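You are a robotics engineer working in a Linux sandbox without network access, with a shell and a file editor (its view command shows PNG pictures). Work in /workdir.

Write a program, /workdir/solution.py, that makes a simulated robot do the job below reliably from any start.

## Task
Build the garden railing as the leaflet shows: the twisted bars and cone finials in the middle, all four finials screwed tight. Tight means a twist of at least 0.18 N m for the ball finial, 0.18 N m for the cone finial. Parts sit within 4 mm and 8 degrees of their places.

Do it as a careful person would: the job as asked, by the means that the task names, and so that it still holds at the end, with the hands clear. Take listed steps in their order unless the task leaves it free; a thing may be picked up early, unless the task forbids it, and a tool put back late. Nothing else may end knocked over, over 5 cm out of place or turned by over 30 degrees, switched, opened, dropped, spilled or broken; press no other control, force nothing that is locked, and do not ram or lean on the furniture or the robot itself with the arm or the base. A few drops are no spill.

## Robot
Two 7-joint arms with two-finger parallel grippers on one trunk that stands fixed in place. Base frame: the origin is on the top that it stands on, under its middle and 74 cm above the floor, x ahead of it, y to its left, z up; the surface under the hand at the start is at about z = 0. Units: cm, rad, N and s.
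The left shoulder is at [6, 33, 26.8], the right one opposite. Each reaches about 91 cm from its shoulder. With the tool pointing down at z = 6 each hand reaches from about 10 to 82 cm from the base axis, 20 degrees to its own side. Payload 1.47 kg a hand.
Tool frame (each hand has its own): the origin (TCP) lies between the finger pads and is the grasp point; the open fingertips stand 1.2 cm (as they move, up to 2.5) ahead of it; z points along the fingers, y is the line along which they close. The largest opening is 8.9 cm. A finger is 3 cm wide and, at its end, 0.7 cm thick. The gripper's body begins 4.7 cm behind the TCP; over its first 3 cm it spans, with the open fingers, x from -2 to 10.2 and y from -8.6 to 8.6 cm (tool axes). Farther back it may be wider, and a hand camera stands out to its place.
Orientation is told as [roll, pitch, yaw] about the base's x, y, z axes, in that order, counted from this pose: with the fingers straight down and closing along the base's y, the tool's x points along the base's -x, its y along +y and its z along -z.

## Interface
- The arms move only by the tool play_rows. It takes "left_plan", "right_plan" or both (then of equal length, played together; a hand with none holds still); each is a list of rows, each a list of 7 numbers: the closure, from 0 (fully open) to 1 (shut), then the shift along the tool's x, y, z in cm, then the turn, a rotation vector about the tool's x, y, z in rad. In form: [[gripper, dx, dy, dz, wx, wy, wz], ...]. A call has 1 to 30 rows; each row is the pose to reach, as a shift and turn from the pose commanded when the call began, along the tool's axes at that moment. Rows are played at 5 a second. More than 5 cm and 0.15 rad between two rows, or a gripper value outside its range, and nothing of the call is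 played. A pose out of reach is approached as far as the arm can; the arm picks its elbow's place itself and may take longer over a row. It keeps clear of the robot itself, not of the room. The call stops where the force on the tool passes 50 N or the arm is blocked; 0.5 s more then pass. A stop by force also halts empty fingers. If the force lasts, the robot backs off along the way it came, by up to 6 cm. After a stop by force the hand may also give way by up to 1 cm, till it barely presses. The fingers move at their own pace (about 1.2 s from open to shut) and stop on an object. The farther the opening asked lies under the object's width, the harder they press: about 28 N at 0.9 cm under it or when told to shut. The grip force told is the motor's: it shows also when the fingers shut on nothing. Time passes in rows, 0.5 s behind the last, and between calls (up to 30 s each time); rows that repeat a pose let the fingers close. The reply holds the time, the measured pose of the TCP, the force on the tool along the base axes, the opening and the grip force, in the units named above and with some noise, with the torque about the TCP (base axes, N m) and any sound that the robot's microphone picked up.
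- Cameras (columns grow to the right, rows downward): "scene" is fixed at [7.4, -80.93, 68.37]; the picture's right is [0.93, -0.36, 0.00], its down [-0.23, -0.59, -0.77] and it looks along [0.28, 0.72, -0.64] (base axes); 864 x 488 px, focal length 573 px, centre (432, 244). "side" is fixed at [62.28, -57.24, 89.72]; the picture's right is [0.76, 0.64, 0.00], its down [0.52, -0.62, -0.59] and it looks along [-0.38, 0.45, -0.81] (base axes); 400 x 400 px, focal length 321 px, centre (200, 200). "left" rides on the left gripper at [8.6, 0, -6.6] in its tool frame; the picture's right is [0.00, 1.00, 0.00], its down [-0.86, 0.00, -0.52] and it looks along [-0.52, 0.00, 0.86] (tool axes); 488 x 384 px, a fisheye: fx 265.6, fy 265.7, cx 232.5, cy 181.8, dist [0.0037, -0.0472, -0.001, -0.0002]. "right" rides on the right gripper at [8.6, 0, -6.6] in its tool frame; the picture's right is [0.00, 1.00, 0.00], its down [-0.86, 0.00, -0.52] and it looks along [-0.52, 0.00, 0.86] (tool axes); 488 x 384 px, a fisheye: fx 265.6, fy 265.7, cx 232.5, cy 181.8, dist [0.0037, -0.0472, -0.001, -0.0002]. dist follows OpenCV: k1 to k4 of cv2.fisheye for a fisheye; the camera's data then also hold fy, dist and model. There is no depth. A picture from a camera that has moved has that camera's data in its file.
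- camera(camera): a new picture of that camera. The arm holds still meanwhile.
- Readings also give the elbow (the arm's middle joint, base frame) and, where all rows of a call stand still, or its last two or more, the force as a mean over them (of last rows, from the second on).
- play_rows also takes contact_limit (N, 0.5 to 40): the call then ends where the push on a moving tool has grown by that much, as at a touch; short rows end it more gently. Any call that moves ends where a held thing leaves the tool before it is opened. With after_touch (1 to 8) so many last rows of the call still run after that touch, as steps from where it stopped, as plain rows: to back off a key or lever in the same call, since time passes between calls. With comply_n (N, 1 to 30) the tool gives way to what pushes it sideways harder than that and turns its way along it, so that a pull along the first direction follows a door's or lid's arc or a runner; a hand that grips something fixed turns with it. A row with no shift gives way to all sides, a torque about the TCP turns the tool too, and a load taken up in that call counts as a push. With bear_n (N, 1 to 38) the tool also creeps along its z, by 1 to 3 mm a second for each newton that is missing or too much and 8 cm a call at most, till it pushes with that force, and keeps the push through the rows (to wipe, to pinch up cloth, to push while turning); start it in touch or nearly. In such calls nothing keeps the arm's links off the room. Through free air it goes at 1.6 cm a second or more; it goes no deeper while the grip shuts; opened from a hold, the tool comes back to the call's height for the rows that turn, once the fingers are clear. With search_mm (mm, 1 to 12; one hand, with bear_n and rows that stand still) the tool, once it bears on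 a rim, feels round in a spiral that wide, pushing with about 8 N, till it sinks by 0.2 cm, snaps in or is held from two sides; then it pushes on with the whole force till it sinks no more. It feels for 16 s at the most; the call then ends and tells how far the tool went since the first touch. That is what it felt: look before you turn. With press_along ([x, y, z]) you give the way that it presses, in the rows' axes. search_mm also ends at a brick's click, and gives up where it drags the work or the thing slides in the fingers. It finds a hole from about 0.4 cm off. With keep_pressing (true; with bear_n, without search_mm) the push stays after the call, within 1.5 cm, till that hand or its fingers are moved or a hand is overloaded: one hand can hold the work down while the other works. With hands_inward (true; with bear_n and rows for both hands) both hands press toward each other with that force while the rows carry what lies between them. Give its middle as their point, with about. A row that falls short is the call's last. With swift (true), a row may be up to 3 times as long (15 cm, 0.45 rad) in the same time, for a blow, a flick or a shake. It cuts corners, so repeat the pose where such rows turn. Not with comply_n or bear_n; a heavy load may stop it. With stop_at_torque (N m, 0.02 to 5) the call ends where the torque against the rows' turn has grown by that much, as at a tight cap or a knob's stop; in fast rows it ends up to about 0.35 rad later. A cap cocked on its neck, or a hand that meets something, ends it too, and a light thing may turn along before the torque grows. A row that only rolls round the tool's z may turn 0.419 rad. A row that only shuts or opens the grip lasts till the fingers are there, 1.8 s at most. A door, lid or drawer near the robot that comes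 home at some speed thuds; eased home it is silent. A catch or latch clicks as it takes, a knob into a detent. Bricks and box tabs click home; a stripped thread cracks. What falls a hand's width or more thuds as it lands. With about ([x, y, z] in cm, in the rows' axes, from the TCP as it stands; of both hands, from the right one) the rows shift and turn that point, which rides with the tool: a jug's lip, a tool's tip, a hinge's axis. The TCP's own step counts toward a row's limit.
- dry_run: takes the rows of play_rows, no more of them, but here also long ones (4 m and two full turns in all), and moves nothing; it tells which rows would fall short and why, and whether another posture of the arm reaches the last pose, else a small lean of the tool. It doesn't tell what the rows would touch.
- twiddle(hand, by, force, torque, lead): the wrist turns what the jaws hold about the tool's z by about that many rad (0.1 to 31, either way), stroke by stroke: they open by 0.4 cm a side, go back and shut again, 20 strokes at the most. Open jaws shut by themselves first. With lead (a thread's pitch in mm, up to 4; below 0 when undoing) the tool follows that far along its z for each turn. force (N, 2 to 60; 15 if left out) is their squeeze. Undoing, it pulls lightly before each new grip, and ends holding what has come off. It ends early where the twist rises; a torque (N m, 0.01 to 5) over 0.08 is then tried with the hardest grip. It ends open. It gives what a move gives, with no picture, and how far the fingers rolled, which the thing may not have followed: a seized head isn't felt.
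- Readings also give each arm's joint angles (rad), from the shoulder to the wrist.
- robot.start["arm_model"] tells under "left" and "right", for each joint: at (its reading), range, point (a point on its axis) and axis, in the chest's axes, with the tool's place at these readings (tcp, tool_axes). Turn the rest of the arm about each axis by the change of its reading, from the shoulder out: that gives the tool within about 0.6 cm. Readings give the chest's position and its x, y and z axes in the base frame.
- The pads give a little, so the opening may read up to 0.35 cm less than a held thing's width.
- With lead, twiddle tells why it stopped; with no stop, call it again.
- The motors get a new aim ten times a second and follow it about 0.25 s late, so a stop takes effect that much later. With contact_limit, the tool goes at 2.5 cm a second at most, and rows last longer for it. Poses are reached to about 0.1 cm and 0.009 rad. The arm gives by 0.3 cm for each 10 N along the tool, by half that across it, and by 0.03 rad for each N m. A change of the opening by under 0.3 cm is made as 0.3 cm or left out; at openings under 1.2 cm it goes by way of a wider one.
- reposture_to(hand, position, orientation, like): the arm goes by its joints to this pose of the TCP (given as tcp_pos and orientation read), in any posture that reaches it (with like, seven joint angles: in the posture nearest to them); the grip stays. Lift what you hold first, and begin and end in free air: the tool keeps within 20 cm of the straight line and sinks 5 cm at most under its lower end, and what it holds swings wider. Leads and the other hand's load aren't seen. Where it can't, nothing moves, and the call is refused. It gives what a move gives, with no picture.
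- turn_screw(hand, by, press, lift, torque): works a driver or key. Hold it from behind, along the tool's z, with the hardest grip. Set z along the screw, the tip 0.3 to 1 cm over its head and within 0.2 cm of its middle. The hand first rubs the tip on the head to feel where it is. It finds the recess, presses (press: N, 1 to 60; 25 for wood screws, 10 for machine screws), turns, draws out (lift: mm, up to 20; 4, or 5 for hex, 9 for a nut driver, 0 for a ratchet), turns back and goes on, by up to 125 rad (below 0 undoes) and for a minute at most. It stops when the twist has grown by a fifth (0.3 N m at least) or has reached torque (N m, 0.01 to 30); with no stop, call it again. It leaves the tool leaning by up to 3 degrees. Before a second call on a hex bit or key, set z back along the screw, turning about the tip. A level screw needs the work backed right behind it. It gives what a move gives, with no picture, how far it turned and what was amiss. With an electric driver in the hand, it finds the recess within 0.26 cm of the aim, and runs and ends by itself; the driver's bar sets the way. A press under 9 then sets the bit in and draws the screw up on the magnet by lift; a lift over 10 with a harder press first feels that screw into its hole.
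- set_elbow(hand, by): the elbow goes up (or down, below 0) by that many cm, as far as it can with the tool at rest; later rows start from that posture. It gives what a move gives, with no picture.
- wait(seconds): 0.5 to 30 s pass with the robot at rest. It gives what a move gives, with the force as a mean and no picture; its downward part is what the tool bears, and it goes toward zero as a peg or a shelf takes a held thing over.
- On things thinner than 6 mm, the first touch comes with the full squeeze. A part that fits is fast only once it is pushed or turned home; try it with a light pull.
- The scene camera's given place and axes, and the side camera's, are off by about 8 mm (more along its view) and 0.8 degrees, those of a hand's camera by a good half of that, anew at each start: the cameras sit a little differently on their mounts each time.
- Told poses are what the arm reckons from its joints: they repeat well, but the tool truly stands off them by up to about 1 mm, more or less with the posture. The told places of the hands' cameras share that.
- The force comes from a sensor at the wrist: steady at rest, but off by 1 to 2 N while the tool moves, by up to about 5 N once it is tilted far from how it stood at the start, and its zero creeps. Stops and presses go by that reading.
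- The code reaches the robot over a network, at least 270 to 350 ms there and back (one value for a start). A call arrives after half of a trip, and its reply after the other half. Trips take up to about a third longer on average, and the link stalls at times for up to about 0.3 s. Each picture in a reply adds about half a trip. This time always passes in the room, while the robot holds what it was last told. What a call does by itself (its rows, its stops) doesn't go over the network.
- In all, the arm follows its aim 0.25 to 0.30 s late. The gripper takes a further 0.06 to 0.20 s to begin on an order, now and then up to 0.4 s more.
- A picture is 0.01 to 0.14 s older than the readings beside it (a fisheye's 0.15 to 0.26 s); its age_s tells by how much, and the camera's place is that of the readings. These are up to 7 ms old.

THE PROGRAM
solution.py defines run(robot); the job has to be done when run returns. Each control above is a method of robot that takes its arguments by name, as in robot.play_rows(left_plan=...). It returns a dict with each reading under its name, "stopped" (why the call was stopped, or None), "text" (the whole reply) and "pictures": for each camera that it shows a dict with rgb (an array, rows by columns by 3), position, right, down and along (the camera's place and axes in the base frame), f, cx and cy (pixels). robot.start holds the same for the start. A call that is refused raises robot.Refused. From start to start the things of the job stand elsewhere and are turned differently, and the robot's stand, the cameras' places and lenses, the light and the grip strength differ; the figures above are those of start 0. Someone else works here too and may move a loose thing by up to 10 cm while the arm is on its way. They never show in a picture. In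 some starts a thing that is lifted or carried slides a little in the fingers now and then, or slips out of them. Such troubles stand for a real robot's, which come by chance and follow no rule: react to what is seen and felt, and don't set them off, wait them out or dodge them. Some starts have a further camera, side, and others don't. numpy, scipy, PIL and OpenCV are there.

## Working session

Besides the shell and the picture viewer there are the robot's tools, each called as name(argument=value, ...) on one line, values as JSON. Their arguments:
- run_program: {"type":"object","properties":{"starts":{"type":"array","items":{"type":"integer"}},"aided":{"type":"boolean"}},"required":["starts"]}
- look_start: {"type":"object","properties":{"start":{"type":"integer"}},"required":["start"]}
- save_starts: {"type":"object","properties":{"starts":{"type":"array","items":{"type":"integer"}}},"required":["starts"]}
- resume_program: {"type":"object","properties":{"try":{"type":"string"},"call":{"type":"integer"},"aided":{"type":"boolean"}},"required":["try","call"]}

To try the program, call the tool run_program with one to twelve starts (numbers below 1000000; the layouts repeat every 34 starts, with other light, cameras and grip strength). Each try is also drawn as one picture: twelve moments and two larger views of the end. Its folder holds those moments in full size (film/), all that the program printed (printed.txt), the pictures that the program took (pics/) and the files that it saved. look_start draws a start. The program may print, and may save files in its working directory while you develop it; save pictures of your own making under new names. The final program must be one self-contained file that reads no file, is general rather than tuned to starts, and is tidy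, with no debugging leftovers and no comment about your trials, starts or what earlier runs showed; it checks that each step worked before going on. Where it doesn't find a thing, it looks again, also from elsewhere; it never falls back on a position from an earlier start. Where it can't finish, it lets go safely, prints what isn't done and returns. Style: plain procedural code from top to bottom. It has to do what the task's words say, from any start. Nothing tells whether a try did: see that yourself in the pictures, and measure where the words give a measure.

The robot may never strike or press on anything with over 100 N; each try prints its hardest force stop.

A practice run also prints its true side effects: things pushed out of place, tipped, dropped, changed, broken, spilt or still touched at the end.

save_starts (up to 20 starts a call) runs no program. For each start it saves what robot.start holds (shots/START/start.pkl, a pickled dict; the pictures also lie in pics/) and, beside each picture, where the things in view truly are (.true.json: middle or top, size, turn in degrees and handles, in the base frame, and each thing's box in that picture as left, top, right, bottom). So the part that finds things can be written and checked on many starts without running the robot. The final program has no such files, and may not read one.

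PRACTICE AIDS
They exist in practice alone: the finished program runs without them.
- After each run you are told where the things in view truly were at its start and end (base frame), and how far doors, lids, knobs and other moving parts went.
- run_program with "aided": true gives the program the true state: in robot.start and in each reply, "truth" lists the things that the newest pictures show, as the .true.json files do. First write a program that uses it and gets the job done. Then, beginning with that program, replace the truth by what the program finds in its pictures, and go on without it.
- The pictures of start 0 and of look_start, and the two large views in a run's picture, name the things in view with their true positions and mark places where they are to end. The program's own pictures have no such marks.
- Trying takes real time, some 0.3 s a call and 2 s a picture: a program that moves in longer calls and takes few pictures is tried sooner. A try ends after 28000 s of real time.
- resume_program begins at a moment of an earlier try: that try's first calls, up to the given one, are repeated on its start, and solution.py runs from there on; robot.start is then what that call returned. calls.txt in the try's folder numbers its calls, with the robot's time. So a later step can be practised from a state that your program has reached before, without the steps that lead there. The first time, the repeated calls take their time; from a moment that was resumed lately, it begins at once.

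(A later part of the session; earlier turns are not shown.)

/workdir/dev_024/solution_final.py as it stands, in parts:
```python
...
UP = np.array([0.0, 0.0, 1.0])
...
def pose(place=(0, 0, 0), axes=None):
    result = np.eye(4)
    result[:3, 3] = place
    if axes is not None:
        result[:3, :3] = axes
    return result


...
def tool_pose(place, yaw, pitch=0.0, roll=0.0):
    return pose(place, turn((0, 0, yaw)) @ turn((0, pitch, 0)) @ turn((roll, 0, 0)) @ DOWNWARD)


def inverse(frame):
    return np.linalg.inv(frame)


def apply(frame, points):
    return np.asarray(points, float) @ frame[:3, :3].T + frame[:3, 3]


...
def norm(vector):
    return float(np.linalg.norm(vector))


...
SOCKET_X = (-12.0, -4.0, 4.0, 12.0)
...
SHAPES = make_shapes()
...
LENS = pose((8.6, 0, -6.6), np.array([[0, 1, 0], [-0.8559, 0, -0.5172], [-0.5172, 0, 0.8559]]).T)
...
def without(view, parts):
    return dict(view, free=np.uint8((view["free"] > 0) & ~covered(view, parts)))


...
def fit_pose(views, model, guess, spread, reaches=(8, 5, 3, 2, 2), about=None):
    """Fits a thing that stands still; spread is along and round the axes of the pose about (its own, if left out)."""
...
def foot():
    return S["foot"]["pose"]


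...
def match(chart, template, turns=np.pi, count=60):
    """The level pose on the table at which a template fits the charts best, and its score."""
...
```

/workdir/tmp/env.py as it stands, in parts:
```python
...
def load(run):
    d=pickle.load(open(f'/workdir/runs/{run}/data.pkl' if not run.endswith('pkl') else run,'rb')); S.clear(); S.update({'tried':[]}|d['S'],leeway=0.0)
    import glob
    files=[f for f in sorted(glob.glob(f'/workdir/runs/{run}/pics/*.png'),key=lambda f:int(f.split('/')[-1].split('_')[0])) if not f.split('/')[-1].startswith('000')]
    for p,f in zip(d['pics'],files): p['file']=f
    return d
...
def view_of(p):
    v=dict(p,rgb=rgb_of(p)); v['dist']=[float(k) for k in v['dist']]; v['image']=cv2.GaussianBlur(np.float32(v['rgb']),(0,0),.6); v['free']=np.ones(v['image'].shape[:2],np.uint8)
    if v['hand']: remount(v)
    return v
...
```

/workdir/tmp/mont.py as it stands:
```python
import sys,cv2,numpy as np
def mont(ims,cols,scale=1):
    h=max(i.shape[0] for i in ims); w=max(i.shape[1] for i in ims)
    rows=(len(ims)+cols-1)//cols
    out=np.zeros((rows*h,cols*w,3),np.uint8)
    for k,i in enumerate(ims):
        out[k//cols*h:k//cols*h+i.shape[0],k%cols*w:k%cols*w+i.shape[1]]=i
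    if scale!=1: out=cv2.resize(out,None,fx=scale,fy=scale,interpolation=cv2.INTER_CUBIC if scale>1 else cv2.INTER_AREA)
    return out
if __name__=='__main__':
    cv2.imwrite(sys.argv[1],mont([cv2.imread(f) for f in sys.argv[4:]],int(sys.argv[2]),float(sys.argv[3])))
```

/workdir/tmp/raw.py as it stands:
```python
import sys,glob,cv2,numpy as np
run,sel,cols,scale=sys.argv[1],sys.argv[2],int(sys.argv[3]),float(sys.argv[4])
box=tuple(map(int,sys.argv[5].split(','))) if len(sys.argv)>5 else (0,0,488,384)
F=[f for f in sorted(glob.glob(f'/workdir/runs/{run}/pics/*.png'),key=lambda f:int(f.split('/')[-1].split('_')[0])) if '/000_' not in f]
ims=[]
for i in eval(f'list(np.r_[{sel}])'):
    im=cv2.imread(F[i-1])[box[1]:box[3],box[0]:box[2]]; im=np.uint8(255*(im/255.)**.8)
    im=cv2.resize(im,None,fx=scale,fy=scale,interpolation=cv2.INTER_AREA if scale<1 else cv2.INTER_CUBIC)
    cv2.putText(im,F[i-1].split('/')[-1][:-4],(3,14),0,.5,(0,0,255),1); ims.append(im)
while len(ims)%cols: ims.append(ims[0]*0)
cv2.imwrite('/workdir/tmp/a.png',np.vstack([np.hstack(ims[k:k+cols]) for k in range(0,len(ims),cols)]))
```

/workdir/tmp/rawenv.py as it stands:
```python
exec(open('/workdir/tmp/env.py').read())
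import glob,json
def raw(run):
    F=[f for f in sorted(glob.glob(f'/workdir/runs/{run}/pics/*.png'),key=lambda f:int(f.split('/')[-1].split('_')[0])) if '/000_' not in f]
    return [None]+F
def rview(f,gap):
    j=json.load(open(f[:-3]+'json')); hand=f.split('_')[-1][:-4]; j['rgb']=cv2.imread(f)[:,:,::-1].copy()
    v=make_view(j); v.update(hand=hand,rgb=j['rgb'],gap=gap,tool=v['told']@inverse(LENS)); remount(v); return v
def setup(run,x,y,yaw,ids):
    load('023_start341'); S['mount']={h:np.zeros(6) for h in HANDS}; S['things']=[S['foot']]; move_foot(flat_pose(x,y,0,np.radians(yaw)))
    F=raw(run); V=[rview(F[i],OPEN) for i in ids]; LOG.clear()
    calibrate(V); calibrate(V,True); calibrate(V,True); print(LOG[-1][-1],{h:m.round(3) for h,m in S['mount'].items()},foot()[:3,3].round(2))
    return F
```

View /workdir/tmp/a.png

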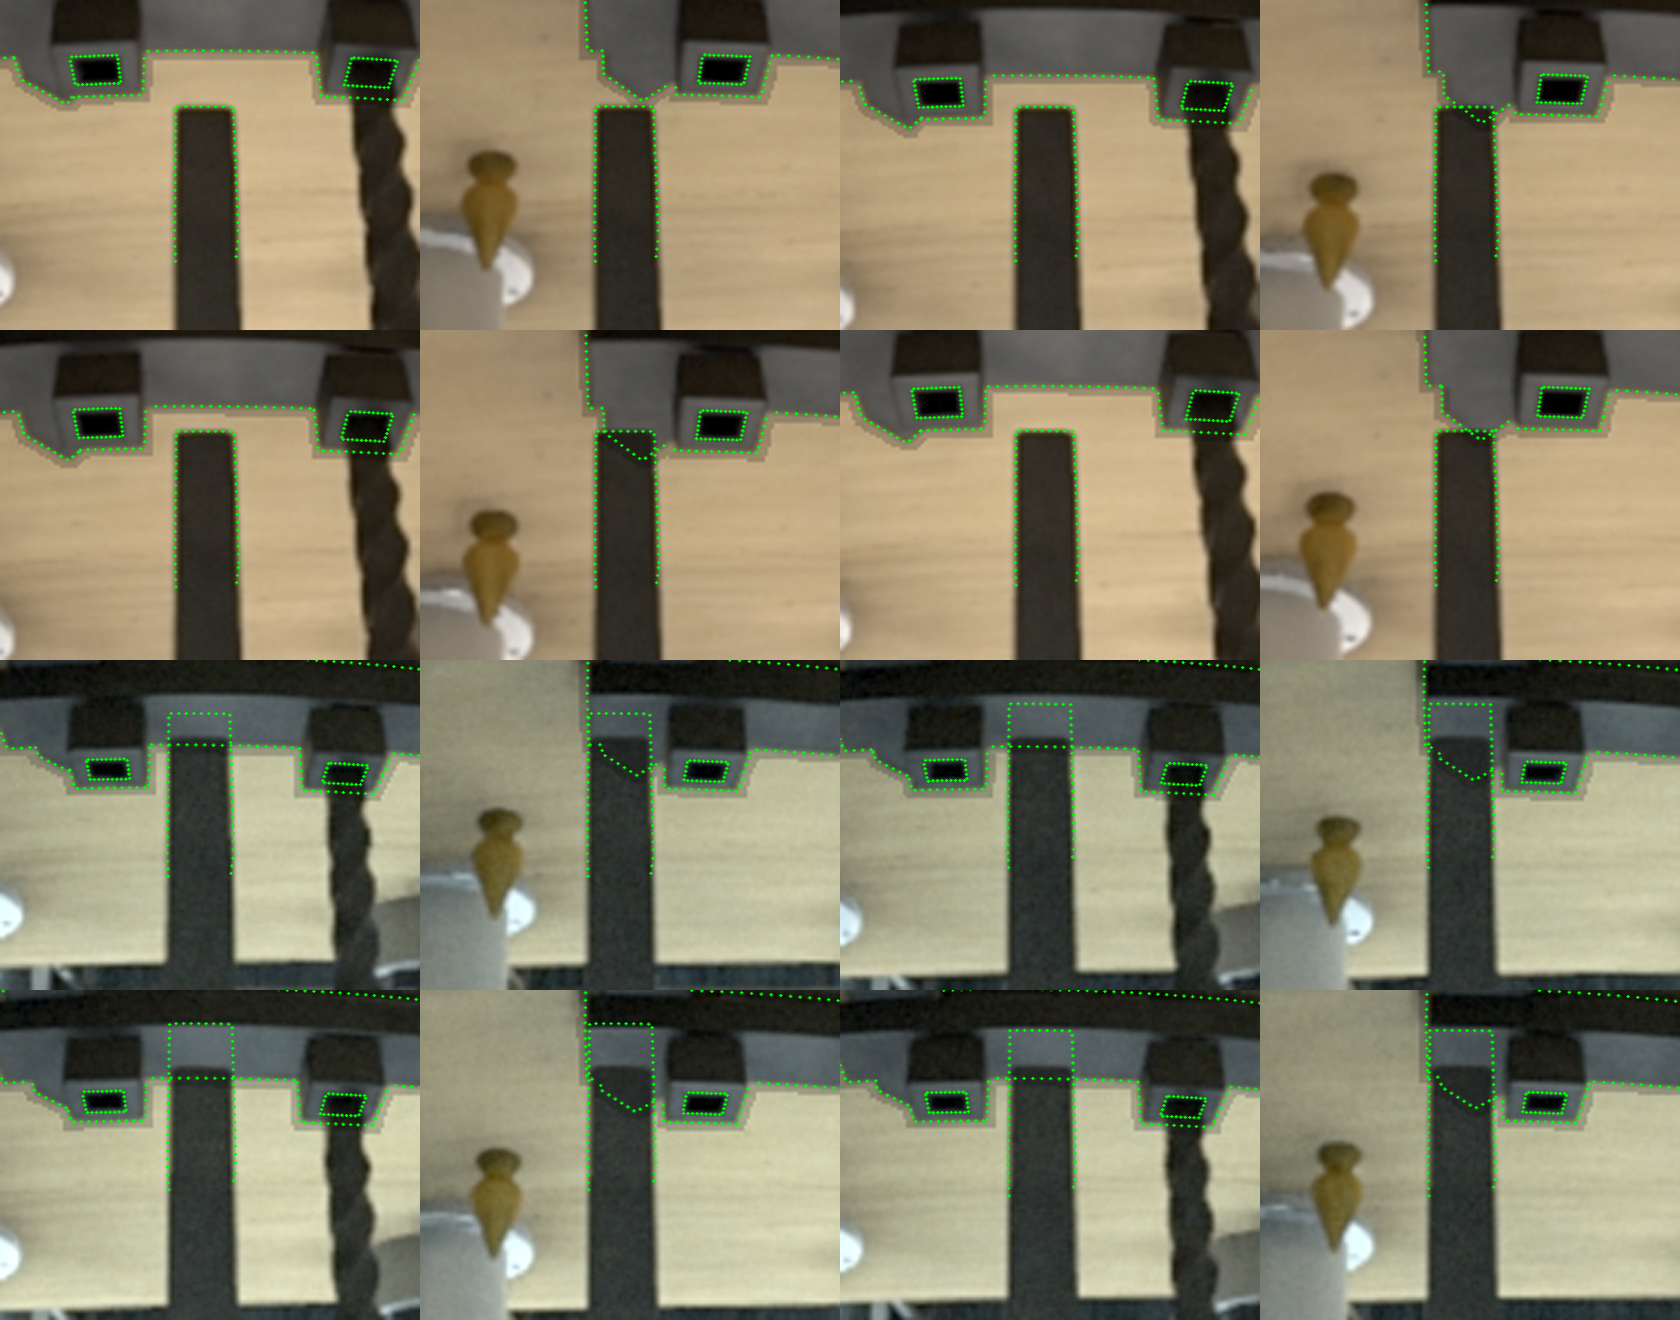

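```bash
cd /workdir; cat > tmp/t3.py <<'EOF'
exec(open('/workdir/tmp/rawenv.py').read())
def test(V,x,tag):
    V=[without(v,[(SHAPES['plain'],v['tool']@held_for(v))]) for v in V]
    V=[without(v,[(SHAPES['twisted'],foot()@pose((s,0,1.2))) for s in SOCKET_X if s!=x]) for v in V]
    sock=foot()@pose((x,0,4.6)); eye=V[0]['eye'][:3,3]/2+V[1]['eye'][:3,3]/2; to=(eye-sock[:3,3])*(1,1,0); th=np.degrees(np.arctan2(norm(to),eye[2]-4.6)); to/=norm(to); out=[]
    for sp in ((0.2,0.2,0,0,0,0.02),(0.3,0.3,0.3,0,0,0.02),(0.3,0.3,0.3,0.02,0.02,0.02)):
        f,q=fit_pose(V,SHAPES['foot'],foot(),sp,(4,3,2,2,2),sock); e=apply(f,(x,0,4.6))-sock[:3,3]
        out.append(f"near {e@to:+.2f} side {e@np.cross(UP,to):+.2f} z {e[2]:+.2f} q{q:.2f}"+(f" tilt {f[:3,2]@to:+.4f}" if sp[3] else ''))
    print(tag,f'th {th:.0f}',' | '.join(out))
def held_for(v):
    return inverse(v['tool'])@pose(v['tool'][:3,3]*(1,1,0)+(0,0,9.5)+ (v['tool'][:3,2]*(1,1,0))*3)
F=setup('024_start406',27,5,-95,range(9,21))
for a in (66,68,70,99,101,103): test([rview(F[i],1.2) for i in (a,a+1)],-12 if a else 12,f'406 {a}')
F=setup('024_start401',19.6,-12.2,-92,range(9,21))
for a in (91,93,95,124,126): test([rview(F[i],1.2) for i in (a,a+1)],-12,f'401 {a}')
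for run,ids in (('020_start268',(108,110,112,136,138,140)),('022_start316',(68,70)),('022_start321',(116,118))):
    d=load(run); T=[t for t in d['start']['truth'] if t['name']=='foot rail'][0]; print(T['centre'],foot()[:3,3].round(2))
    for a in ids:
        if 'put' in d['pics'][a]['label'] and 'put' in d['pics'][a+1]['label']: test([view_of(d['pics'][i]) for i in (a,a+1)],12,f'{run} {a}')
EOF
python3 tmp/t3.py
```

```text
0.84 {'left': array([-0.305,  0.169,  0.072, -0.003,  0.006, -0.003]), 'right': array([-0.361, -0.089,  0.071, -0.001,  0.002,  0.004])} [27.01  5.09  0.  ]
406 66 th 52 near +0.16 side +0.03 z -0.00 q0.59 | near -0.04 side +0.03 z -0.15 q0.61 | near -0.04 side +0.03 z -0.16 q0.61 tilt +0.0037
406 68 th 51 near +0.17 side +0.02 z -0.00 q0.59 | near -0.02 side +0.03 z -0.14 q0.62 | near +0.00 side +0.03 z -0.14 q0.61 tilt +0.0042
406 70 th 51 near +0.17 side +0.04 z -0.00 q0.60 | near -0.01 side +0.04 z -0.12 q0.62 | near +0.01 side +0.04 z -0.12 q0.61 tilt +0.0035
406 99 th 60 near +0.08 side -0.02 z -0.00 q0.63 | near -0.05 side -0.01 z -0.07 q0.59 | near -0.13 side -0.01 z -0.10 q0.62 tilt -0.0123
406 101 th 59 near +0.13 side -0.02 z -0.00 q0.64 | near +0.01 side -0.01 z -0.07 q0.62 | near -0.10 side -0.00 z -0.10 q0.60 tilt -0.0137
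406 103 th 58 near +0.05 side -0.02 z -0.00 q0.63 | near -0.07 side -0.02 z -0.07 q0.59 | near -0.15 side -0.01 z -0.09 q0.59 tilt -0.0153
0.85 {'left': array([ 0.015, -0.153,  0.074, -0.005, -0.003, -0.   ]), 'right': array([-0.201, -0.157,  0.502,  0.003,  0.005,  0.002])} [ 19.48 -12.21   0.  ]
401 91 th 61 near +0.34 side -0.10 z -0.00 q0.56 | near +0.13 side -0.11 z -0.10 q0.58 | near -0.07 side -0.08 z -0.17 q0.57 tilt -0.0258
401 93 th 52 near +0.28 side -0.06 z -0.00 q0.57 | near +0.22 side -0.07 z -0.05 q0.60 | near +0.12 side -0.04 z -0.13 q0.57 tilt +0.0017
401 95 th 50 near +0.25 side -0.05 z -0.00 q0.60 | near +0.18 side -0.05 z -0.06 q0.63 | near +0.12 side -0.04 z -0.11 q0.61 tilt -0.0025
401 124 th 45 near +0.03 side -0.06 z -0.00 q0.78 | near -0.13 side -0.05 z -0.24 q0.83 | near -0.13 side -0.04 z -0.24 q0.83 tilt +0.0004
401 126 th 45 near +0.00 side -0.07 z -0.00 q0.72 | near -0.13 side -0.06 z -0.24 q0.82 | near -0.16 side -0.06 z -0.27 q0.84 tilt +0.0024
[23.5, -12.0, 2.3] [ 23.49 -11.94  -0.  ]
020_start268 108 th 62 near +0.17 side -0.12 z +0.00 q0.55 | near -0.04 side -0.10 z -0.10 q0.52 | near -0.07 side -0.10 z -0.11 q0.56 tilt -0.0195
020_start268 110 th 56 near +0.14 side -0.11 z +0.00 q0.61 | near +0.02 side -0.10 z -0.07 q0.56 | near -0.03 side -0.09 z -0.08 q0.62 tilt -0.0191
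020_start268 112 th 55 near +0.12 side -0.10 z +0.00 q0.62 | near +0.00 side -0.09 z -0.07 q0.60 | near -0.07 side -0.09 z -0.12 q0.63 tilt -0.0165
[23.5, -2.0, 2.3] [23.56 -2.   -0.  ]
022_start316 68 th 51 near +0.10 side +0.04 z +0.00 q0.67 | near +0.13 side +0.04 z +0.03 q0.65 | near +0.14 side +0.04 z +0.04 q0.67 tilt -0.0018
022_start316 70 th 52 near +0.12 side +0.05 z +0.00 q0.70 | near +0.12 side +0.05 z +0.00 q0.70 | near +0.12 side +0.05 z +0.01 q0.71 tilt -0.0028
[26.1, -6.7, 2.3] [25.93 -6.55 -0.  ]
022_start321 116 th 44 near +0.00 side -0.00 z +0.00 q0.61 | near -0.09 side +0.01 z -0.10 q0.59 | near -0.05 side -0.00 z -0.06 q0.59 tilt +0.0020
022_start321 118 th 44 near -0.02 side -0.01 z -0.00 q0.62 | near -0.10 side -0.00 z -0.09 q0.60 | near -0.06 side -0.01 z -0.06 q0.62 tilt +0.0039
```

```bash
cd /workdir; cat > tmp/t4.py <<'EOF'
exec(open('/workdir/tmp/env.py').read())
import glob,re
rows=[]
for f in sorted(glob.glob('runs/02[0-3]*/log.txt'))+sorted(glob.glob('runs/019*/log.txt')):
    run=f.split('/')[1]
    T=open(f).read().split('\n'); idx=[i for i,l in enumerate(T) if 'PLAN' in l]+[len(T)]
    try: d=pickle.load(open(f'runs/{run}/data.pkl','rb'))
    except Exception: continue
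    for a,b in zip(idx,idx[1:]):
        l=T[a]; seg=T[a:b]
        if not('plain' in l or 'twisted' in l) or 'rough' in l: continue
        ins=[k for k,s in enumerate(seg) if re.search(r'\] in -?\d',s)]
        if not ins or 'TRUE' not in seg[ins[0]-1] or not any('] down' in s for s in seg): continue
        num=lambda s:[np.array(eval(x)) for x in re.findall(r'\[[-\d., ]*\]',s)]
        first,last=num(seg[ins[0]]),num(seg[ins[-1]])
        p=int(re.match(r'\[\d+ p(\d+)',seg[ins[0]]).group(1)); pic=d['pics'][p-1]
        tool=tool_pose(first[0],first[1][2],first[1][1],first[1][0]); t2=tool_pose(last[0],last[1][2],last[1][1],last[1][0])
        true=num(seg[ins[0]-1]); end=np.r_[true[0][:2],true[1][0]]; own=inverse(tool)@pose(end)
        eye=(tool@LENS)[:3,3]-end; tan=norm(eye[:2])/eye[2]; to=eye*(1,1,0)/norm(eye[:2])
        zs=[]
        for q in d['pics'][p-2:p]:
            B=min([t for t in q['truth'] if 'bar' in t['name'] and 'block' not in t['name']],key=lambda t:norm(np.array(t['centre'])-q['tool'][:3,3])); zs.append(B['foot_top_z'][0]-9.9)
        g=[float(s.split()[3]) for s in seg if '] gauge' in s]
        over=[np.array([float(x) for x in re.findall(r'-?\d+\.\d*',s.split('over')[1])]) for s in seg[:ins[0]] if '] over' in s][-1]
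        rows.append((run,l.split()[3],tan,len(ins),((t2@own)[:3,3]-end)@to,np.mean(zs),g[0] if g else np.nan,float(seg[ins[0]-1].split()[-1])))
R=np.array([r[2:] for r in rows]); v=R[:,0]<.6
print('vertical n',v.sum(),'tries',np.bincount(R[v,1].astype(int)),'shift near (multi)',R[v&(R[:,1]>1),2].mean().round(3),R[v&(R[:,1]>1),2].std().round(3),'z err',R[v,3].mean().round(3),R[v,3].std().round(3),'gauge',np.nanmedian(R[v,4]))
for r in rows:
    if r[2]>=.6 or r[3]>3: print(r[0],r[1],np.round(r[2:],2))
EOF
python3 tmp/t4.py
```

```text
vertical n 179 tries [  0 160  13   5   0   0   0   0   0   0   0   0   0   0   0   0   0   0   0   0   0   0   0   0   0   0   0   0   1] shift near (multi) -0.043 0.086 z err -0.012 0.032 gauge 0.02
020_start265 plain [ 0.64 37.    0.55  0.    0.07  0.  ]
020_start268 twisted [ 0.35 28.    0.27  0.    0.56  1.  ]
020_start268 plain [ 1.07  3.   -0.16  0.    0.15  1.  ]
022_start316 plain [ 1.37  5.   -0.2   0.    0.04  0.  ]
022_start321 plain [ 1.07  9.   -0.19  0.    0.07  1.  ]
019_start242 twisted [0.9 1.  0.  0.9 nan 0. ]
```

```bash
cd /workdir; python3 tmp/raw.py 024_start407 "127:135" 4 1.5 110,90,350,330
```

```text
(no output)
```

View /workdir/tmp/a.png

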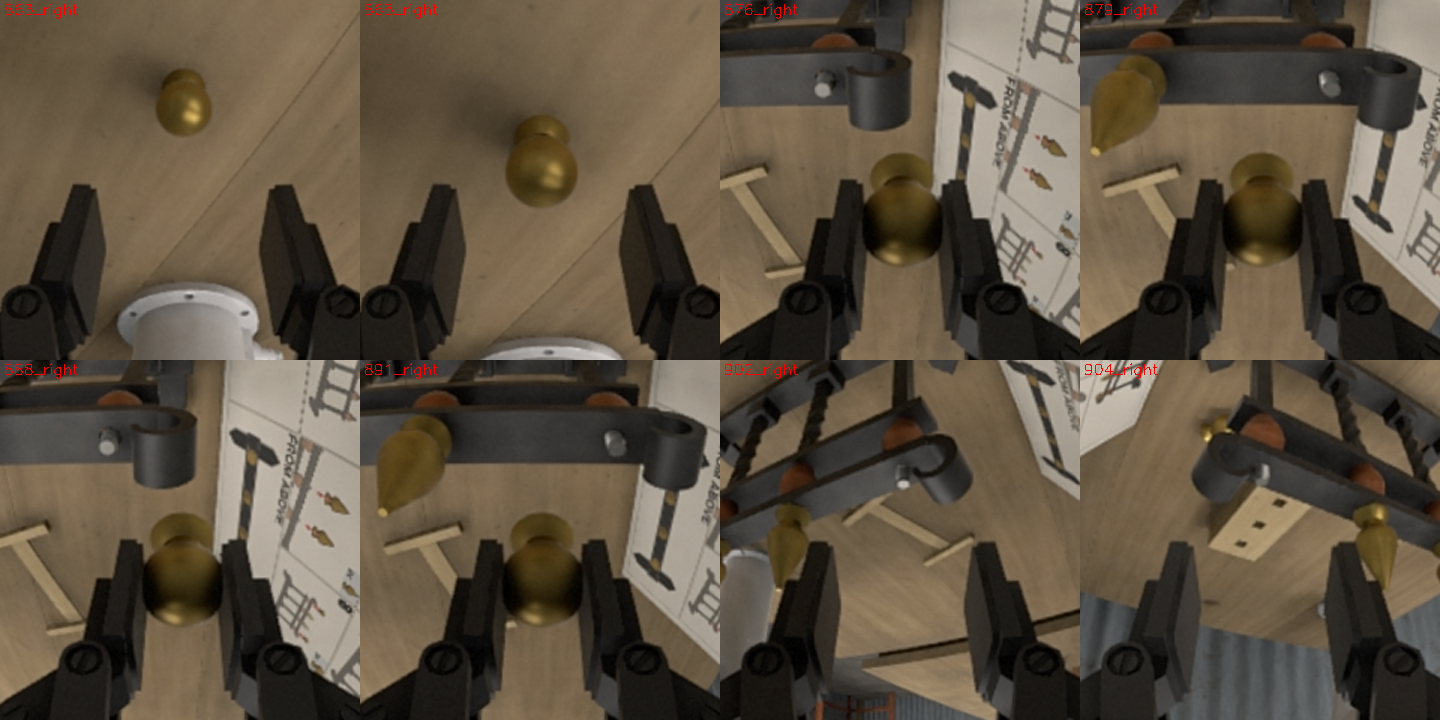

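```bash
cd /workdir; python3 - <<'EOF'
import glob,re
for f in sorted(glob.glob('runs/0[12]*/log.txt')):
    if int(f[5:8])<17: continue
    T=open(f).read().split('\n'); idx=[i for i,l in enumerate(T) if 'PLAN' in l]+[len(T)]
    for a,b in zip(idx,idx[1:]):
        l=T[a]; seg=T[a:b]
        if ('ball' in l or 'cone' in l):
            ins=[s for s in seg if re.search(r'\] (in -?\d|press|hop|gauge)',s)]
            tw=[s for s in seg if '] twiddle' in s]
            if any('press' in s for s in ins) or (tw and len(tw)<5): print(f[5:-8],a,l.split()[3],' ; '.join(' '.join(s.split()[2:4])+(' <'+s.split('gap')[1][5:90]+'>' if 'press' in s else '') for s in ins),'| tw',len(tw))
EOF
```

```text
019_start239 454 ball gauge 0.37 ; in 0.73 ; gauge 0.66 ; in 0.05 ; press 19.57 < the left tool went since the first touch: [-0.22, 0.44, -0.64] stopped in row 3 (lef> | tw 1
019_start240 609 ball gauge 0.13 ; in -0.03 ; press 19.68 < the right tool went since the first touch: [0.19, 0.16, -0.44]> | tw 1
019_start240 705 ball gauge 0.2 ; in -0.04 ; press 19.71 < the right tool went since the first touch: [0.49, 0.06, -0.44]> | tw 1
019_start245 466 ball gauge 0.04 ; in 0.01 ; press 19.99 <the right tool went since the first touch: [-0.13, 0.02, -0.22] stopped in row 3 (rig> | tw 8
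019_start245 499 ball gauge 0.23 ; in 0.47 ; gauge -0.1 ; in 0.53 ; gauge -0.28 ; in 0.61 ; gauge 0.63 ; in 0.03 ; press 19.98 < the right tool went since the first touch: [0.47, -0.53, -0.26]> | tw 1
019_start245 667 ball gauge 0.2 ; in -0.05 ; press 19.70 < the left tool went since the first touch: [0.15, -0.31, -0.42] stopped in row 3 (lef> | tw 1
019_start245 723 ball gauge 0.24 ; in -0.02 ; press 19.55 < the left tool went since the first touch: [0.67, -0.26, -0.58]> | tw 1
019_start246 313 cone gauge 0.02 ; in 0.02 ; press 19.96 < the right tool went since the first touch: [0.34, -0.26, -0.25]> | tw 8
019_start246 424 ball gauge 0.16 ; in 0.19 ; press 19.55 < the right tool went since the first touch: [-0.14, 0.03, -0.6]> | tw 1
019_start246 489 ball gauge 0.13 ; in 0.27 ; press 19.70 < the right tool went since the first touch: [0.05, 0.21, -0.71] stopped in row 3 (rig> | tw 1
019_start246 566 ball gauge 0.2 ; in 0.48 ; gauge -0.01 ; in 0.16 ; press 19.49 < the right tool went since the first touch: [-0.08, -0.03, -0.73] stopped in row 3 (r> | tw 1
019_start246 653 ball gauge 0.15 ; in 0.02 ; press 19.66 < the right tool went since the first touch: [0.21, 0.59, -0.54]> | tw 1
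019_start246 710 ball gauge 0.03 ; in 0.76 ; gauge 0.03 ; in 0.26 ; gauge 0.01 ; in 0.44 ; gauge 0.02 ; in 0.11 ; press 19.91 < the left tool went since the first touch: [0.07, 0.16, -0.27] stopped in row 3 (left> | tw 8
019_start247 754 ball gauge 0.03 ; in 0.36 ; gauge 0.01 ; in 0.02 ; press 20.18 < the left tool went since the first touch: [0.01, -0.23, -0.02] stops so far: 1, the > ; in -0.04 ; press 19.99 < the left tool went since the first touch: [-0.07, 0.14, -0.17] stops so far: 1, the > | tw 8
019_start249 627 ball gauge 0.02 ; in 0.05 ; press 20.01 < the right tool went since the first touch: [0.08, -0.03, -0.27] stopped in row 3 (ri> | tw 10
020_start260 770 ball gauge 0.03 ; in 0.24 ; gauge 0.03 ; in 0.16 ; press 20.02 < the right tool went since the first touch: [-0.11, -0.09, 0.0] stopped in row 3 (rig> | tw 7
020_start261 375 ball gauge 0.04 ; in -0.02 ; press 20.00 < the left tool went since the first touch: [-0.01, 0.27, -0.19] stopped in row 3 (lef> | tw 7
020_start261 432 ball gauge 0.05 ; in 0.15 ; press 19.96 < the right tool went since the first touch: [-0.05, -0.14, -0.19] stopped in row 3 (r> | tw 7
020_start263 330 cone gauge 0.03 ; in -0.10 ; press 20.07 < the left tool went since the first touch: [-0.3, 0.01, -0.03]> | tw 7
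020_start263 406 ball gauge 0.04 ; in -0.00 ; press 19.95 < the left tool went since the first touch: [0.11, 0.03, -0.04]> | tw 7
020_start264 315 cone gauge 0.06 ; in 0.01 ; press 19.98 < the left tool went since the first touch: [-0.17, -0.1, -0.21]> | tw 7
020_start264 421 ball gauge 0.0 ; in 0.16 ; press 20.00 < the right tool went since the first touch: [-0.08, -0.13, -0.18] stopped in row 3 (r> | tw 7
020_start264 478 ball gauge 0.01 ; in 0.20 ; press 20.00 < the right tool went since the first touch: [-0.03, -0.09, -0.01] stopped in row 3 (r> | tw 7
020_start265 659 ball gauge 0.01 ; in -0.01 ; press 19.95 < the right tool went since the first touch: [-0.06, 0.0, -0.23] stopped in row 3 (rig> | tw 7
020_start265 698 ball gauge 0.03 ; in 0.15 ; press 19.97 < the right tool went since the first touch: [-0.07, -0.1, -0.19] stopped in row 3 (ri> | tw 7
020_start266 428 ball gauge 0.01 ; in -0.01 ; press 20.12 < the left tool went since the first touch: [-0.09, 0.02, -0.06] stopped in row 3 (lef> ; hop [0.025 ; in -0.01 ; hop [-0.025 ; in 0.26 ; gauge 0.02 ; in -0.02 ; press 20.00 < the left tool went since the first touch: [0.01, 0.03, -0.2] stopped in row 3 (left > | tw 7
020_start266 501 ball gauge 0.08 ; in -0.05 ; press 19.95 < the right tool went since the first touch: [-0.06, -0.3, -0.04] stopped in row 3 (ri> | tw 7
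020_start267 514 ball gauge 0.04 ; in -0.04 ; press 19.96 <the left tool went since the first touch: [-0.2, -0.01, -0.17] stopped in row 3 (left> | tw 7
020_start268 862 cone gauge 0.06 ; in -0.08 ; press 20.09 < the left tool went since the first touch: [-0.28, -0.06, -0.02]> | tw 7
020_start268 961 ball gauge 0.04 ; in -0.08 ; press 19.96 < the left tool went since the first touch: [0.05, -0.02, -0.03]> | tw 7
020_start268 1008 ball gauge 0.03 ; in -0.05 ; press 19.98 < the left tool went since the first touch: [-0.33, 0.02, -0.13] stopped in row 3 (lef> | tw 7
020_start269 384 ball gauge 0.03 ; in 0.01 ; press 19.99 < the left tool went since the first touch: [0.02, 0.07, -0.03] stopped in row 3 (left> | tw 7
021_start277 333 cone gauge 0.03 ; in -0.03 ; press 20.11 < the left tool went since the first touch: [-0.04, 0.25, -0.06]> ; hop [0. ; in -0.02 ; hop [0.025 ; in -0.01 ; hop [-0.075 ; in 0.02 ; hop [ ; in 0.03 ; hop [ ; in 0.03 ; gauge 0.27 ; in -0.19 | tw 7
021_start277 545 ball gauge 0.01 ; in 0.13 ; press 19.98 < the left tool went since the first touch: [0.17, -0.03, -0.02] stopped in row 3 (lef> | tw 7
021_start284 424 ball gauge 0.01 ; in -0.01 ; press 19.96 < the left tool went since the first touch: [-0.33, -0.01, -0.22]> | tw 7
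021_start284 470 ball gauge 0.04 ; in -0.02 ; press 19.95 < the right tool went since the first touch: [-0.09, -0.05, -0.04]> | tw 7
021_start285 933 ball gauge -0.03 ; in 0.01 ; press 19.95 < the right tool went since the first touch: [-0.06, -0.04, -0.26]> | tw 7
021_start285 987 ball gauge -0.0 ; in -0.02 ; press 19.97 < the right tool went since the first touch: [-0.1, -0.34, -0.21] stopped in row 3 (ri> | tw 7
021_start286 378 ball gauge 0.04 ; in -0.04 ; press 19.99 < the right tool went since the first touch: [-0.01, -0.02, -0.15] stopped in row 3 (r> | tw 7
021_start286 435 ball gauge 0.06 ; in -0.06 ; press 20.00 < the left tool went since the first touch: [-0.02, 0.14, -0.15] stopped in row 3 (lef> | tw 7
021_start293 468 ball gauge 0.03 ; in 0.15 ; press 20.02 < the right tool went since the first touch: [0.07, -0.04, -0.11] stopped in row 3 (ri> | tw 7
021_start293 534 ball gauge 0.05 ; in -0.02 ; press 19.97 < the left tool went since the first touch: [-0.01, 0.03, -0.21] stopped in row 3 (lef> | tw 7
021_start296 322 cone gauge 0.13 ; in -0.07 ; press 20.01 < the left tool went since the first touch: [-0.23, 0.15, -0.12]> | tw 7
021_start296 445 ball gauge 0.07 ; in -0.03 ; press 20.00 < the left tool went since the first touch: [0.02, 0.13, -0.11] stopped in row 3 (left> | tw 7
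021_start296 492 ball gauge 0.04 ; in 0.22 ; gauge 0.06 ; in 0.20 ; gauge 0.06 ; in 0.21 ; gauge 0.06 ; in 0.15 ; press 19.99 < the right tool went since the first touch: [0.05, 0.0, -0.01] stopped in row 3 (righ> | tw 7
021_start303 440 ball gauge 0.05 ; in 0.13 ; press 20.00 < the left tool went since the first touch: [-0.01, 0.17, 0.0] stopped in row 3 (left > | tw 7
021_start304 526 ball gauge 0.03 ; in 0.22 ; gauge 0.0 ; in 0.24 ; gauge 0.03 ; in -0.01 ; press 19.96 < the right tool went since the first touch: [-0.02, -0.01, -0.18] stopped in row 3 (r> | tw 7
021_start305 365 ball gauge 0.06 ; in 0.08 ; press 19.96 <the left tool went since the first touch: [0.04, -0.11, -0.01]> | tw 7
021_start305 422 ball gauge 0.01 ; in 0.17 ; press 19.97 < the right tool went since the first touch: [-0.04, -0.27, -0.05]> | tw 7
022_start306 433 ball gauge 0.05 ; in 0.17 ; press 19.99 < the left tool went since the first touch: [-0.01, 0.2, -0.19] stopped in row 3 (left> | tw 7
022_start309 447 ball gauge -0.02 ; in -0.02 ; press 19.94 < the right tool went since the first touch: [0.11, -0.28, -0.24] stopped in row 3 (ri> | tw 7
022_start312 451 ball gauge 0.04 ; in -0.04 ; press 19.95 < the left tool went since the first touch: [-0.18, 0.02, -0.21] stopped in row 3 (lef> | tw 7
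022_start312 497 ball gauge 0.07 ; in -0.03 ; press 19.95 < the right tool went since the first touch: [-0.04, -0.01, -0.21] stopped in row 3 (r> | tw 7
022_start316 545 ball gauge 0.05 ; in 0.02 ; press 20.00 < the left tool went since the first touch: [-0.18, 0.05, -0.19] stopped in row 3 (lef> | tw 7
022_start321 872 ball gauge 0.03 ; in 0.01 ; press 20.00 < the left tool went since the first touch: [0.0, 0.13, -0.19] stopped in row 3 (left > | tw 7
022_start321 911 ball gauge 0.02 ; in 0.06 ; press 19.99 < the left tool went since the first touch: [0.04, 0.17, -0.18] stopped in row 3 (left> | tw 7
022_start323 380 ball gauge 0.02 ; in -0.03 ; press 19.97 < the right tool went since the first touch: [0.03, -0.28, -0.18] stopped in row 3 (ri> | tw 7
022_start323 426 ball gauge 0.01 ; in -0.01 ; press 19.98 < the left tool went since the first touch: [0.04, 0.04, -0.03]> | tw 7
022_start324 423 ball gauge 0.02 ; in -0.01 ; press 20.00 < the left tool went since the first touch: [-0.11, 0.04, -0.02] head pan, tilt: [-0.0> | tw 7
022_start324 477 ball gauge 0.05 ; in -0.05 ; press 19.98 < the left tool went since the first touch: [0.01, -0.02, -0.19] head pan, tilt: [-0.0> | tw 7
022_start325 314 cone gauge 0.02 ; in -0.01 ; press 20.16 < the right tool went since the first touch: [-0.09, 0.27, -0.04]> ; hop [0. ; in -0.03 ; hop [-0.025 ; in -0.00 ; hop [0.125 ; in 0.00 ; hop [-0.125 ; in 0.01 ; hop [-0.025 ; in 0.01 ; gauge 0.23 ; in -0.21 | tw 7
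022_start326 339 ball gauge 0.02 ; in -0.03 ; press 19.98 < the right tool went since the first touch: [-0.24, 0.03, -0.19] stopped in row 3 (ri> | tw 7
022_start326 397 ball gauge 0.04 ; in -0.03 ; press 20.01 < the right tool went since the first touch: [-0.33, -0.01, -0.19] stopped in row 3 (r> | tw 7
023_start341 462 ball gauge 0.04 ; in 0.16 ; press 20.00 < the right tool went since the first touch: [0.07, -0.08, -0.19] stops so far: 1, the> | tw 7
023_start342 307 cone gauge 0.03 ; in 0.03 ; press 20.04 < the left tool went since the first touch: [-0.55, -0.04, -0.2] stopped in row 3 (lef> | tw 7
023_start342 353 ball gauge 0.0 ; in 0.21 ; gauge 0.03 ; in 0.17 ; press 19.95 < the left tool went since the first touch: [-0.52, 0.03, -0.23] stopped in row 3 (lef> | tw 7
023_start342 421 ball gauge 0.05 ; in 0.14 ; press 19.96 < the left tool went since the first touch: [-0.33, 0.05, -0.2] stopped in row 3 (left> | tw 7
023_start344 264 cone gauge 0.02 ; in -0.06 ; press 20.13 < the left tool went since the first touch: [-0.04, 0.23, -0.02]> ; hop [0. ; in -0.05 ; hop [-0.025 ; in 0.16 ; hop [ ; in -0.03 ; hop [0.1 ; in -0.01 ; hop [0.025 ; in 0.19 ; gauge 0.24 ; in -0.22 | tw 7
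023_start347 414 ball gauge 0.02 ; in -0.05 ; press 19.97 < the right tool went since the first touch: [0.06, -0.12, -0.16] stopped in row 3 (ri> | tw 7
023_start348 477 ball gauge 0.02 ; in 0.00 ; press 19.96 < the right tool went since the first touch: [0.03, -0.25, -0.21] stopped in row 3 (ri> | tw 7
023_start349 520 ball gauge 0.04 ; in 0.14 ; press 20.01 < the left tool went since the first touch: [-0.04, 0.13, 0.0] stopped in row 3 (left > | tw 7
023_start349 575 ball gauge 0.03 ; in 0.18 ; press 19.99 < the left tool went since the first touch: [0.01, 0.14, -0.18] stopped in row 3 (left> | tw 7
023_start351 279 cone gauge 0.03 ; in -0.01 ; press 19.98 < the right tool went since the first touch: [0.14, -0.43, -0.2]> | tw 7
023_start351 407 ball gauge 0.04 ; in 0.00 ; press 20.16 < the right tool went since the first touch: [-0.07, -0.1, -0.04] stopped in row 3 (ri> ; hop [0. ; in 0.21 ; gauge 0.01 ; in 0.09 ; press 20.01 < the right tool went since the first touch: [-0.04, -0.08, -0.19] stopped in row 3 (r> | tw 7
023_start355 443 ball gauge -0.02 ; in -0.03 ; press 20.03 < the left tool went since the first touch: [0.15, 0.46, -0.17]> | tw 7
023_start355 481 ball gauge 0.02 ; in 0.12 ; press 19.97 < the left tool went since the first touch: [-0.02, -0.08, -0.03]> | tw 7
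023_start356 403 ball gauge 0.01 ; in -0.01 ; press 19.89 < the right tool went since the first touch: [-0.05, -0.27, -0.27] stopped in row 3 (r> | tw 7
023_start356 468 ball gauge 0.04 ; in 0.06 ; press 19.94 < the left tool went since the first touch: [-0.02, 0.25, -0.08]> | tw 7
023_start358 339 ball gauge 0.05 ; in -0.02 ; press 19.99 < the right tool went since the first touch: [0.03, -0.03, -0.21] stopped in row 3 (ri> | tw 7
023_start358 395 ball gauge 0.04 ; in -0.01 ; press 19.95 < the left tool went since the first touch: [-0.05, 0.0, -0.2] stopped in row 3 (left > | tw 7
```

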